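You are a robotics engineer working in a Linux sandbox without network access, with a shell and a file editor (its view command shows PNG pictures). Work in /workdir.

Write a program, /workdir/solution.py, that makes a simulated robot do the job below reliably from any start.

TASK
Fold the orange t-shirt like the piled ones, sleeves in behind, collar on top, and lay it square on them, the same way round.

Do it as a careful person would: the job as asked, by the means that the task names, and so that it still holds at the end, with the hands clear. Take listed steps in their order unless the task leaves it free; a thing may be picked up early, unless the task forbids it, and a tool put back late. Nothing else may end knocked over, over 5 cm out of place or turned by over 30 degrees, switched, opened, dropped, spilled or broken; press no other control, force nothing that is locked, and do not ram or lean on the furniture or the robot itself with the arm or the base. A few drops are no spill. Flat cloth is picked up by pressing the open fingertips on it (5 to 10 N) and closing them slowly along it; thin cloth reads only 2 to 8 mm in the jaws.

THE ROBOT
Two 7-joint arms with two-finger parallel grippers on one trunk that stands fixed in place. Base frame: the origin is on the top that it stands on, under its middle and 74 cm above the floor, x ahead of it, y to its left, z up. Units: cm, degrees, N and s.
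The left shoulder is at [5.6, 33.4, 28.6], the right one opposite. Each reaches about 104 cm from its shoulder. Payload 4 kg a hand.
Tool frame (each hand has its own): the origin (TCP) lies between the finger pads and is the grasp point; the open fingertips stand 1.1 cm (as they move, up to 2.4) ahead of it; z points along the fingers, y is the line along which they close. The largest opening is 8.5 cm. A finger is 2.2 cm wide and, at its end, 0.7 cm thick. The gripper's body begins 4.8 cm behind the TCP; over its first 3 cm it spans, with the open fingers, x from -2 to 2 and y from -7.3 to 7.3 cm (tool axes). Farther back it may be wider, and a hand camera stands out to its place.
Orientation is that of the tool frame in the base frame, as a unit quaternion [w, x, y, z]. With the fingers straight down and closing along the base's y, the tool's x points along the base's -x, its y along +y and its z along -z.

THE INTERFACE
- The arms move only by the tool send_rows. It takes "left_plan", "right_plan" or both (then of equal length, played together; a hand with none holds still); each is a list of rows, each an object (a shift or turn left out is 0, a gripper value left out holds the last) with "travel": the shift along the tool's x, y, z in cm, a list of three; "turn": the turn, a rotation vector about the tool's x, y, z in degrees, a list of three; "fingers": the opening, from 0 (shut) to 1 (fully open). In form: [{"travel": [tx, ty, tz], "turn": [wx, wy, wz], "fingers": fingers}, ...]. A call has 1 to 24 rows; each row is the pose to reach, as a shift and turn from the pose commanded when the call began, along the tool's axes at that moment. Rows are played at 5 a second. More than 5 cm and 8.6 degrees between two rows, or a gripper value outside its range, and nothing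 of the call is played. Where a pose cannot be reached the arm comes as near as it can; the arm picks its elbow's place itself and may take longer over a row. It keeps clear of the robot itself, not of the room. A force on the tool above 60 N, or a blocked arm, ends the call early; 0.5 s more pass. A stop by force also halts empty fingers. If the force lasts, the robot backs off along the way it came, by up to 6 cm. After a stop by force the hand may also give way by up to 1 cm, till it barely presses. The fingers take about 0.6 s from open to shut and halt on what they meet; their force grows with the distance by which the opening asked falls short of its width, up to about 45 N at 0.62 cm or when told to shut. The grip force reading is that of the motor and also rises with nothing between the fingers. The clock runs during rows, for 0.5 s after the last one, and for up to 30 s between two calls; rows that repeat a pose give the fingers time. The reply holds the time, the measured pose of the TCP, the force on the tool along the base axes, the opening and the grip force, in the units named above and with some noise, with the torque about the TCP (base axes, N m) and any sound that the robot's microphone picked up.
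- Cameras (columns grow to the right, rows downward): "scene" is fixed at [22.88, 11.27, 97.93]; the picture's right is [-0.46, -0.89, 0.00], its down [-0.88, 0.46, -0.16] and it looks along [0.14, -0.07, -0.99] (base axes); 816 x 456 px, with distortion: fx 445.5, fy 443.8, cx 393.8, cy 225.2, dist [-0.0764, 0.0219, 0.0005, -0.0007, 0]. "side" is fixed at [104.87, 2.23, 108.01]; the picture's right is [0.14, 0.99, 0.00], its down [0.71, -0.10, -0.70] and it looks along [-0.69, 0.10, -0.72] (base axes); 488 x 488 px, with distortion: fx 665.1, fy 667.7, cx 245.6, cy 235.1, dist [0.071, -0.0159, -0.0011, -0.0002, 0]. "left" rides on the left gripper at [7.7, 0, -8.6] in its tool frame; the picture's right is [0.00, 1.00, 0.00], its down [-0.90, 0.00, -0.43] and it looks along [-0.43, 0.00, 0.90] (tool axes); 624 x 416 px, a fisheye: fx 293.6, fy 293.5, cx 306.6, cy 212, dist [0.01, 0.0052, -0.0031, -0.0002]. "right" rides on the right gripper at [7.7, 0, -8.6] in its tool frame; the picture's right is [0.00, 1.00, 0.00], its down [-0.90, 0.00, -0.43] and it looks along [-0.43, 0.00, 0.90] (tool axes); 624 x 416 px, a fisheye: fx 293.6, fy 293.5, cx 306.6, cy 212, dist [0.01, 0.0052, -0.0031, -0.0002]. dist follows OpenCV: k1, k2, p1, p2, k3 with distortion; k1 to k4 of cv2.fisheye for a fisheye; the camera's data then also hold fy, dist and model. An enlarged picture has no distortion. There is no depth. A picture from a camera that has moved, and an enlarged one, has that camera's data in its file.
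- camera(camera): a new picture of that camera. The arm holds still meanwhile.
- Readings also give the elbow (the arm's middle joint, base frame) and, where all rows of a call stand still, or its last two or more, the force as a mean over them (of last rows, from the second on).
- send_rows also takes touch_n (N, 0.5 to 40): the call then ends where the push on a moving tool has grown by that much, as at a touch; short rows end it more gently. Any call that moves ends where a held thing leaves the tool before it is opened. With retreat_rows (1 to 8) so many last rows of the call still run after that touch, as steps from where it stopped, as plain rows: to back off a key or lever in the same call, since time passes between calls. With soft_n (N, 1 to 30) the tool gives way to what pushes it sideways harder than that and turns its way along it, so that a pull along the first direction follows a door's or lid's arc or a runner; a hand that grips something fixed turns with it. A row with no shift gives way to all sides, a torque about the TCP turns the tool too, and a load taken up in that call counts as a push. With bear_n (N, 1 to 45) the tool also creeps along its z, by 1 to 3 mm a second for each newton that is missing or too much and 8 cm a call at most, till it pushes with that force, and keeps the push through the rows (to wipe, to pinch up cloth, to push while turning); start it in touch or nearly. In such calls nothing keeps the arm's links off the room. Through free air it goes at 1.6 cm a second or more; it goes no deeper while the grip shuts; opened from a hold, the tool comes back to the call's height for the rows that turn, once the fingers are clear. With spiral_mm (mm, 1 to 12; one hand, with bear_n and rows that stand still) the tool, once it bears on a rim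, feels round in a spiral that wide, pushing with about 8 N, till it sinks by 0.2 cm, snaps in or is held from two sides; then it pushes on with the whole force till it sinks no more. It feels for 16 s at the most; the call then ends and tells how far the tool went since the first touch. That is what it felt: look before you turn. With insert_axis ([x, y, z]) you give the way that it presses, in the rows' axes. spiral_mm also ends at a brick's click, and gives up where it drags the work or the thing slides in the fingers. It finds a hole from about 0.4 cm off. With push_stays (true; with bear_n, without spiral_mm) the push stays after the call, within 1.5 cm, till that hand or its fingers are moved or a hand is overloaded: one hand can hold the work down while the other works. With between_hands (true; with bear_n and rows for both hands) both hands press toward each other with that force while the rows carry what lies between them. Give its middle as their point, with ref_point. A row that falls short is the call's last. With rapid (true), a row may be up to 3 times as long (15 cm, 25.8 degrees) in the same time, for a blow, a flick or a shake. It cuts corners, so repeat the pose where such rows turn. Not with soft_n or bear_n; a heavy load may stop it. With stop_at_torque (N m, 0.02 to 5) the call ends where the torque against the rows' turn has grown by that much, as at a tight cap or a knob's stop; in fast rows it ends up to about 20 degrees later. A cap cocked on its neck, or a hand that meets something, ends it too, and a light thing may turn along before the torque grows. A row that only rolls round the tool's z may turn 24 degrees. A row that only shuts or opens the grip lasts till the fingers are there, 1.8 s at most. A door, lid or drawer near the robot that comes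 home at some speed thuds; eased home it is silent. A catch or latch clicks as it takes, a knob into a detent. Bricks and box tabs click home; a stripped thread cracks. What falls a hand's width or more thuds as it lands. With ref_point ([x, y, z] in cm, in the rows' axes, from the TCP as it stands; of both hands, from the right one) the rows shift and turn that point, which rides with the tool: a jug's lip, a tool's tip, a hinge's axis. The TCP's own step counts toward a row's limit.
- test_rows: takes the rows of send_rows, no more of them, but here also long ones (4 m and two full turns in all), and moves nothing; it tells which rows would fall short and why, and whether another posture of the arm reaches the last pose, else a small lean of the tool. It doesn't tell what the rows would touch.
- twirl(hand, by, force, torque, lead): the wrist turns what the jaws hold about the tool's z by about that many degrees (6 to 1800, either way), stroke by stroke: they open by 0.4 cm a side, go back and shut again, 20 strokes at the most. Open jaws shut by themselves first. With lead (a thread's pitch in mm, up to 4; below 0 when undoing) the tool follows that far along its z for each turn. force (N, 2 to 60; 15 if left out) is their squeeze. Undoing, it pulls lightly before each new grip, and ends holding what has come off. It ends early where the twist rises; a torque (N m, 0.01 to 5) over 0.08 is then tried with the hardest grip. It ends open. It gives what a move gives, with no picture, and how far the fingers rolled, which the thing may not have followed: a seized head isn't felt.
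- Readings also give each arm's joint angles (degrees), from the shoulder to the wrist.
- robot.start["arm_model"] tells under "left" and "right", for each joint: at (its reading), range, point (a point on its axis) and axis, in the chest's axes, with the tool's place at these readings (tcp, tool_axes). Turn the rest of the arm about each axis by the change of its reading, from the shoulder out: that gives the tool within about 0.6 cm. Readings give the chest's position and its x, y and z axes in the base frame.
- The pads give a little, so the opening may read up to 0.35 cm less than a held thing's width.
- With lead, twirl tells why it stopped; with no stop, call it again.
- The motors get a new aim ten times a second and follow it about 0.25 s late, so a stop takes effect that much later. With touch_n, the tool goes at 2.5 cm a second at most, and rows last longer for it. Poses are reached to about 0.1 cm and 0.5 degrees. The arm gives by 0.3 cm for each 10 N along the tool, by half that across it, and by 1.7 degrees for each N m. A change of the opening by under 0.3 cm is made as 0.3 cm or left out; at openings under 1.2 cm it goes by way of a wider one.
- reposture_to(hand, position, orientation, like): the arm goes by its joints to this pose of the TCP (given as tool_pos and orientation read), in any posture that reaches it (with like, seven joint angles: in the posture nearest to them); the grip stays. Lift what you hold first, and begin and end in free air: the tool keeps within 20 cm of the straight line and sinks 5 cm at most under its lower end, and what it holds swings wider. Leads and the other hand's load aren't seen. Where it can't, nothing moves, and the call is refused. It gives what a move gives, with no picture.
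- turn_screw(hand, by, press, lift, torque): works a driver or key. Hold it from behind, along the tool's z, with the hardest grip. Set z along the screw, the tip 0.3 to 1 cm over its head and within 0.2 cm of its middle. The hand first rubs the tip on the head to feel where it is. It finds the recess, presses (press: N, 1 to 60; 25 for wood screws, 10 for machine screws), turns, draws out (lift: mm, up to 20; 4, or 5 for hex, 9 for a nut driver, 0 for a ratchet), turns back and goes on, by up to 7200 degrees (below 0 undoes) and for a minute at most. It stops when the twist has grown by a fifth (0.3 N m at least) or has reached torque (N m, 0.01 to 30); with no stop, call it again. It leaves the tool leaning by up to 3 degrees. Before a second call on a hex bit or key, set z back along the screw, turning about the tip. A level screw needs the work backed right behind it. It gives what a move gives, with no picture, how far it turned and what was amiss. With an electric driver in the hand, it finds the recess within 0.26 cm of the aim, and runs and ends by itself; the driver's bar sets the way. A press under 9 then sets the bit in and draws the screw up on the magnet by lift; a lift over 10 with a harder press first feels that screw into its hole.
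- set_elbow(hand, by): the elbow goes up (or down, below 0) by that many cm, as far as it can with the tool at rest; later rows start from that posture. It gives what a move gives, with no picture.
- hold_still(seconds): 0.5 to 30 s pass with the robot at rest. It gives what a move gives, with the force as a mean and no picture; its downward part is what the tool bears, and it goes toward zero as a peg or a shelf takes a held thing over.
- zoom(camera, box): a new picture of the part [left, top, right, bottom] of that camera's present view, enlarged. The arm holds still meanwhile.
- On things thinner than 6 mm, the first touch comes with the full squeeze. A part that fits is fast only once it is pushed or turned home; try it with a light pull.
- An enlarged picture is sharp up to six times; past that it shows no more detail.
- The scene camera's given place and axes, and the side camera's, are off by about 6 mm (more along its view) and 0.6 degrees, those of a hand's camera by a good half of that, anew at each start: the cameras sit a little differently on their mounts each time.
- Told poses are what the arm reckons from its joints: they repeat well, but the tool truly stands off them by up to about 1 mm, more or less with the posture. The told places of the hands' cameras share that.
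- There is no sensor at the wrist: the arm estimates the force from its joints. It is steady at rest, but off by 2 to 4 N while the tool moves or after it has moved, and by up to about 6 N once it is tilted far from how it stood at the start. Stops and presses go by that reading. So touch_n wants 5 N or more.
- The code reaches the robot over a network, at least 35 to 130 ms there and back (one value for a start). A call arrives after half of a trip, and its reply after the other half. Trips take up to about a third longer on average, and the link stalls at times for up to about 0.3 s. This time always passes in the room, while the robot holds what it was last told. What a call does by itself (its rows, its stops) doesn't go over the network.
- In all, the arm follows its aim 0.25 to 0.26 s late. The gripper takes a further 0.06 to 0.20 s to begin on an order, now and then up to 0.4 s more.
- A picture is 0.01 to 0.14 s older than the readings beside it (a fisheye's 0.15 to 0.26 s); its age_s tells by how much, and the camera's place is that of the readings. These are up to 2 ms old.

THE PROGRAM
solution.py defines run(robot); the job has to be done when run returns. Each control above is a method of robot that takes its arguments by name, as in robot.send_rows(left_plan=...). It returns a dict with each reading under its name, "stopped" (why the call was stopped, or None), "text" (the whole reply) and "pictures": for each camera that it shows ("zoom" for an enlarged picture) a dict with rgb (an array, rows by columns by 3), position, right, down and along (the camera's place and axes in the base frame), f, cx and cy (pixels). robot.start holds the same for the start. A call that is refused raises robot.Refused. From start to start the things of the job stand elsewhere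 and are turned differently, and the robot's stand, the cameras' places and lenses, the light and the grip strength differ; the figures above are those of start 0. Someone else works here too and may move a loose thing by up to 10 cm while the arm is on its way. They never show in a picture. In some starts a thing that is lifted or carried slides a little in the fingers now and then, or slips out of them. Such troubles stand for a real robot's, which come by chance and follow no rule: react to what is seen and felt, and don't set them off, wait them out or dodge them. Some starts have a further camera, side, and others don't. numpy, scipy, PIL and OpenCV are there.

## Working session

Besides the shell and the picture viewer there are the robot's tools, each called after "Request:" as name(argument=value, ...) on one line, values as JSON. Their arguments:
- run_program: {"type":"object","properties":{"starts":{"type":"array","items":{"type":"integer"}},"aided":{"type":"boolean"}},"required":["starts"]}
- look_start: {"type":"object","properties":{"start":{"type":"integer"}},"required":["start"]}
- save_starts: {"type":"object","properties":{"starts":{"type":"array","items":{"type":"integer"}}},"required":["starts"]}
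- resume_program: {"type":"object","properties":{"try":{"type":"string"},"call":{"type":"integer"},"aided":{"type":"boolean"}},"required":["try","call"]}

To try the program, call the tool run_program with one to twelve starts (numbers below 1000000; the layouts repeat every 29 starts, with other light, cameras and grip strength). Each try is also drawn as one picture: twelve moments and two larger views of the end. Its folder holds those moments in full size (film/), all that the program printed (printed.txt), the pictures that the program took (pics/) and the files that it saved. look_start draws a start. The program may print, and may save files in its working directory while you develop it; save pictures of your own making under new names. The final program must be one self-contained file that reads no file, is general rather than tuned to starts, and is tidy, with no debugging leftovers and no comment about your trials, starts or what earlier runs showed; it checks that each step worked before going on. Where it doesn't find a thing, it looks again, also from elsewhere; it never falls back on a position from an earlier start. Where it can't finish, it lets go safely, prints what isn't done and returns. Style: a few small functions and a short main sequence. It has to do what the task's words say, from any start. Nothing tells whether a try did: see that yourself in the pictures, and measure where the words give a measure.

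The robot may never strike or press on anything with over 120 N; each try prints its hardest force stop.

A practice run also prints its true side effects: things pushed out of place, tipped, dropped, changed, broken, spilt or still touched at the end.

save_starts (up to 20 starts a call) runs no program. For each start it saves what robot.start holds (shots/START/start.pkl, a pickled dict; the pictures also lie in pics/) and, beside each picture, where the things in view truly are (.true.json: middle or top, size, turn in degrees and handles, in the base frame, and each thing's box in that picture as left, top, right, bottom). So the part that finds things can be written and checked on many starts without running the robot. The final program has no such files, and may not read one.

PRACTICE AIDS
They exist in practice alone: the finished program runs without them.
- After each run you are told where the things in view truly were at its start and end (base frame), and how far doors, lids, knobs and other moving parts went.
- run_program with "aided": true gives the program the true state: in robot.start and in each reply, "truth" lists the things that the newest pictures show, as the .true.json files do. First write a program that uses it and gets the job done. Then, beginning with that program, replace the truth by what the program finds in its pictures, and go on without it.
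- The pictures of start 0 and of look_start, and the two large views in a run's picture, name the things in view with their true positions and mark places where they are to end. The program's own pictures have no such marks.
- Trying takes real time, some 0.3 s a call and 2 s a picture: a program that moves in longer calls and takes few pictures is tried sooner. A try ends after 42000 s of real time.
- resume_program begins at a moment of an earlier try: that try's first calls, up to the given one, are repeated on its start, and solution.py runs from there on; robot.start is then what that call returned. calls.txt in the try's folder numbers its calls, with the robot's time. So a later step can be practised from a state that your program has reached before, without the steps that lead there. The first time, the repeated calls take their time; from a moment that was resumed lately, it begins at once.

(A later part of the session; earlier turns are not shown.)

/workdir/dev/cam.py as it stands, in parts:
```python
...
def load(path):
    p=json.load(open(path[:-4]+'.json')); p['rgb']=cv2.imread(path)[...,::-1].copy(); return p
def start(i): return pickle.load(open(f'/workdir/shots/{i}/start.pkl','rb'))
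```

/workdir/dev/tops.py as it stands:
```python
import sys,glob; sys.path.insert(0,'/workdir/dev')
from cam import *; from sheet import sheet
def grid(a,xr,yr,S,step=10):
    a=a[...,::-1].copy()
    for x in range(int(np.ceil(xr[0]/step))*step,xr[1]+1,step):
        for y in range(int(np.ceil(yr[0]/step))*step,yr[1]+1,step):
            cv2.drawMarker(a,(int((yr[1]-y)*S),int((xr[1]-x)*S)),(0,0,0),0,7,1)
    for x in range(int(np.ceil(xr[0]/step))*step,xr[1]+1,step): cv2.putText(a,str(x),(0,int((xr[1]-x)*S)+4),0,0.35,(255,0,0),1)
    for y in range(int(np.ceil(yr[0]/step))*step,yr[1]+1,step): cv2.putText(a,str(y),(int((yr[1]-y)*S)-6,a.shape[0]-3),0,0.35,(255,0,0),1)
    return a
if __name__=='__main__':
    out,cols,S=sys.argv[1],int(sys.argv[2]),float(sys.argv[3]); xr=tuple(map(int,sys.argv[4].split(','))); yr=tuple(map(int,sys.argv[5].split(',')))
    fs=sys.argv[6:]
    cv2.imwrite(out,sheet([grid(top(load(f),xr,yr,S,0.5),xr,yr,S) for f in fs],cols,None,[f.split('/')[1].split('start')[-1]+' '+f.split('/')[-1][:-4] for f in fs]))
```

View /workdir/tmp/a.png

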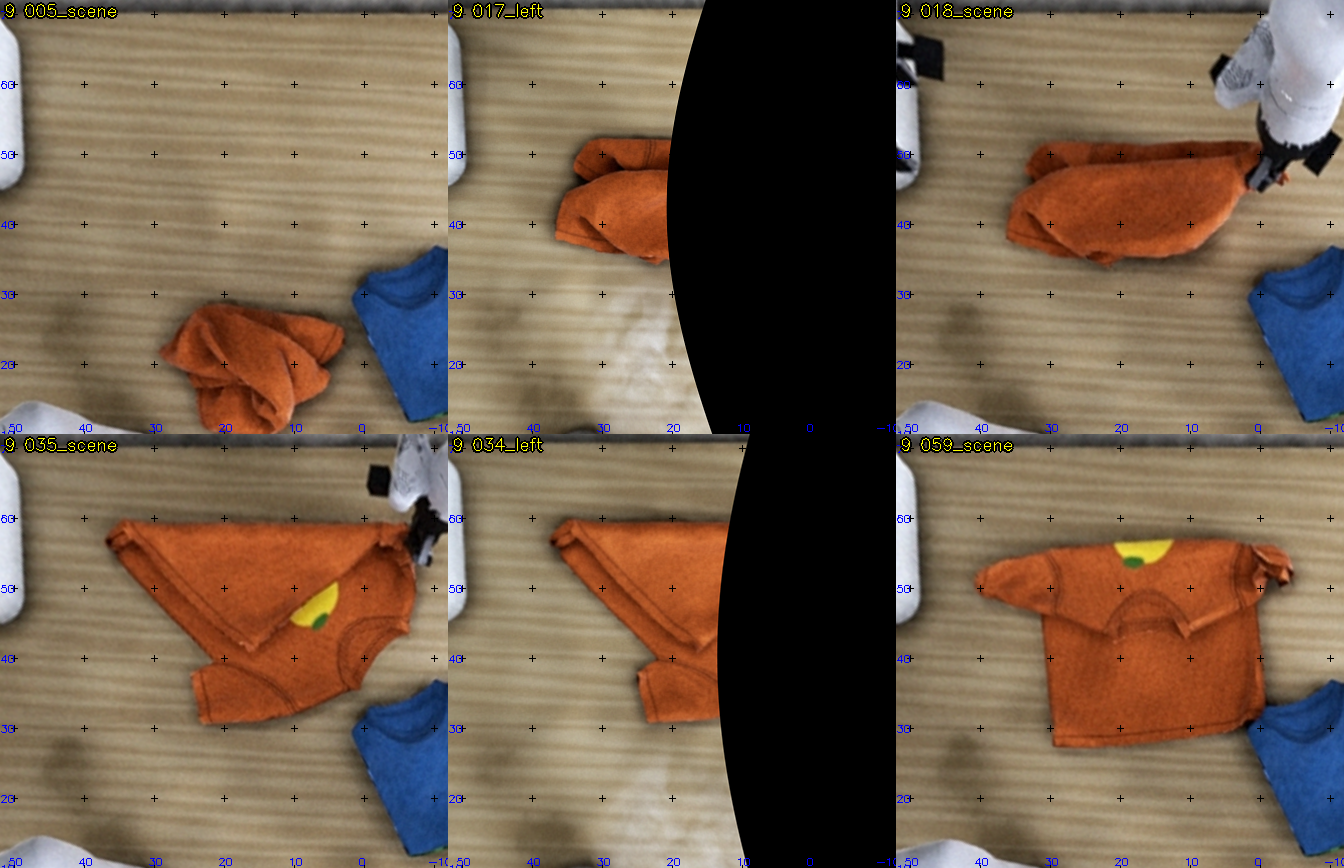

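```bash
cd /workdir; for r in 9 67 96; do echo == $r; head -1 runs/008_start$r/log.txt; grep -E "^[0-9]+ (go|home)" runs/008_start$r/log.txt | awk '{printf "%s:%s dt%.1f w%d | ", $1,$2,$4-t,$6-w; t=$4; w=$6} END{print ""}'; done; grep -n "def ahead" -A2 dev/base1.py; grep -n "def home" -A8 dev/base1.py; sed -n 1,14p runs/008_start9/calls.txt | cut -c1-200; python3 -c "
import pickle; s=pickle.load(open('shots/9/start.pkl','rb')); print(s.keys()); print(s['arm_model']['left']); print({k:v for k,v in s['pictures']['left'].items() if k!='rgb'})"
```

```text
== 9
('sleeves', 'tan', True)
1:home dt10.1 w20 | 2:home dt7.4 w18 | 4:go13 dt3.4 w20 | 5:go1 dt1.7 w47 | 6:go4 dt3.3 w112 | 7:go19 dt5.2 w218 | 11:go20 dt5.5 w234 | 14:go5 dt2.5 w91 | 15:go1 dt1.6 w56 | 16:go4 dt7.0 w417 | 17:go3 dt1.9 w94 | 18:go7 dt2.7 w102 | 19:go2 dt3.0 w127 | 24:go18 dt5.2 w206 | 25:go11 dt3.4 w124 | 29:go10 dt2.8 w109 | 30:go1 dt1.6 w50 | 31:go4 dt7.1 w252 | 32:go3 dt1.2 w41 | 33:go9 dt2.4 w72 | 34:go2 dt2.6 w63 | 39:go19 dt4.7 w132 | 43:go4 dt2.8 w53 | 44:go7 dt2.0 w5 | 47:go10 dt2.9 w9 | 
== 67
('sleeves', 'tan', False)
1:home dt9.1 w21 | 2:home dt7.5 w18 | 4:go13 dt3.3 w15 | 5:go1 dt1.7 w48 | 6:go3 dt1.9 w73 | 7:go19 dt4.6 w180 | 11:go21 dt5.9 w241 | 14:go5 dt1.9 w84 | 15:go1 dt1.6 w62 | 16:go3 dt2.7 w117 | 17:go3 dt1.3 w61 | 18:go7 dt2.0 w148 | 19:go2 dt3.0 w169 | 24:go19 dt5.1 w209 | 25:go11 dt3.4 w121 | 29:go10 dt3.0 w111 | 30:go1 dt1.6 w48 | 31:go3 dt6.4 w274 | 32:go3 dt1.2 w46 | 33:go9 dt2.6 w89 | 34:go2 dt2.8 w99 | 39:go18 dt4.8 w151 | 43:go4 dt2.4 w49 | 44:go6 dt1.9 w6 | 47:go10 dt3.6 w12 | 
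== 96
('hem', 'tan', True)
1:home dt10.0 w23 | 2:home dt7.3 w22 | 4:go13 dt3.5 w23 | 5:go1 dt1.6 w47 | 6:go4 dt3.0 w100 | 7:go19 dt4.7 w197 | 11:go21 dt5.3 w215 | 14:go6 dt2.1 w90 | 15:go1 dt1.8 w69 | 16:go4 dt7.4 w437 | 17:go3 dt1.2 w70 | 18:go7 dt2.7 w82 | 19:go14 dt3.7 w90 | 23:go24 dt6.6 w190 | 24:go6 dt1.7 w48 | 27:go14 dt3.9 w106 | 28:go1 dt1.7 w63 | 29:go4 dt7.2 w236 | 30:go3 dt1.2 w45 | 31:go11 dt2.8 w76 | 32:go2 dt2.3 w51 | 37:go20 dt5.1 w119 | 41:go4 dt2.4 w41 | 42:go7 dt2.2 w7 | 45:go10 dt3.6 w14 | 
16:def ahead(w): return 1.05+np.sqrt(5.71**2-(w/2-0.49)**2)-4.30
17-def posture(h,P):
18-    R=rot(P).as_matrix(); z=R[:,2]; W=P[:3]-30.95*z; v=W-SH[h]; d=np.linalg.norm(v); u=v/d
36:    def home(s,h,P):
37-        q=rot(P).as_quat(); a=az(P[:2]-SH[h][:2])
38-        r=s.keep(s.r.reposture_to(hand=h,position=P[:3].tolist(),orientation=[q[3],q[0],q[1],q[2]],like=[-SIDE[h]*a,15,0,90,0,75,0])); s.yaw[h]=P[3]; s.say('home')
39-    def go(s,step=4.8,turn=8.2,**kw):
40-        """ways: lists of pose or (pose, opening cm)"""
41-        ways={h:kw.pop(h) for h in HANDS if h in kw}
42-        ways={h:[x if isinstance(x,tuple) else (x,None) for x in (w if isinstance(w,list) else [w])] for h,w in ways.items()}
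43-        ways={h:[(fit(h,P),g) for P,g in w] for h,w in ways.items()}
44-        cur={h:s.at(h) for h in ways}; path={h:[] for h in ways}
1 10.1 s reposture_to
2 17.5 s reposture_to
3 17.6 s camera
4 20.9 s send_rows
5 22.6 s send_rows
6 25.9 s send_rows
7 31.1 s send_rows
8 31.1 s camera
9 31.2 s camera
10 31.3 s camera
11 36.6 s send_rows
12 36.7 s camera
13 36.8 s camera
14 39.1 s send_rows
dict_keys(['stopped', 'text', 'time_s', 'left_tool_pos', 'left_orientation', 'left_force', 'left_torque', 'left_grip_width', 'left_finger_force', 'left_joint angles', 'left_elbow', 'right_tool_pos', 'right_orientation', 'right_force', 'right_torque', 'right_grip_width', 'right_finger_force', 'right_joint angles', 'right_elbow', 'chest position', 'chest axes', 'pictures', 'arm_model'])
{'at': [4.0, 11.19, 31.38, 96.74, -6.01, 73.72, -151.47], 'range': [[-175.0, 175.0], [-126.0, 126.0], [-175.0, 175.0], [2.0, 145.0], [-175.0, 175.0], [-117.0, 117.0], [-175.0, 175.0]], 'point': [[6.0, 33.0, -12.83], [6.04, 33.54, 0.0], [10.16, 33.89, 20.64], [14.52, 33.04, 41.21], [32.38, 42.05, 35.32], [41.31, 46.9, 32.36], [41.33, 46.89, 15.61]], 'axis': [[0.0, 0.0, -1.0], [0.0698, 0.9976, 0.0], [0.1937, -0.0135, 0.981], [-0.45, 0.8873, 0.1011], [0.843, 0.4594, -0.2797], [-0.4784, 0.8782, 0.0005], [0.0003, 0.0008, -1.0]], 'slides': [False, False, False, False, False, False, False], 'tcp': [41.33, 46.91, 1.41], 'tool_axes': [[-1.0, -0.0008, -0.0003], [-0.0008, 1.0, 0.0008], [0.0003, 0.0008, -1.0]]}
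{'position': array([33.64, 46.89, 38.53]), 'right': array([-9.0e-04,  1.0e+00,  1.2e-03]), 'down': array([9.023e-01, 3.000e-04, 4.312e-01]), 'along': array([ 0.4312,  0.0015, -0.9023]), 'f': 293.6, 'cx': 306.6, 'cy': 212.0, 'fy': 293.5, 'dist': array([ 0.01  ,  0.0052, -0.0031, -0.0002]), 'model': 'fisheye', 'age_s': 0.224}
```

```bash
cd /workdir; python3 dev/tops.py tmp/a.png 4 5.5 "10,72" "-12,52" runs/008_start67/pics/01[678]_scene.png runs/008_start67/pics/03[3-6]_scene.png runs/008_start67/pics/05[6-9]_scene.png runs/008_start125/pics/01[678]_scene.png runs/008_start96/pics/01[678]_scene.png runs/008_start96/pics/03*_scene.png runs/008_start96/pics/05[3-9]_scene.png runs/008_start38/pics/016_scene.png runs/008_start154/pics/0[12]*_scene.png; for r in 9 38 67 96 125 154; do head -1 runs/008_start$r/log.txt; done
```

```text
('sleeves', 'tan', True)
('sleeves', 'rad', True)
('sleeves', 'tan', False)
('hem', 'tan', True)
('hem', 'rad', False)
('collar', 'tan', True)
```

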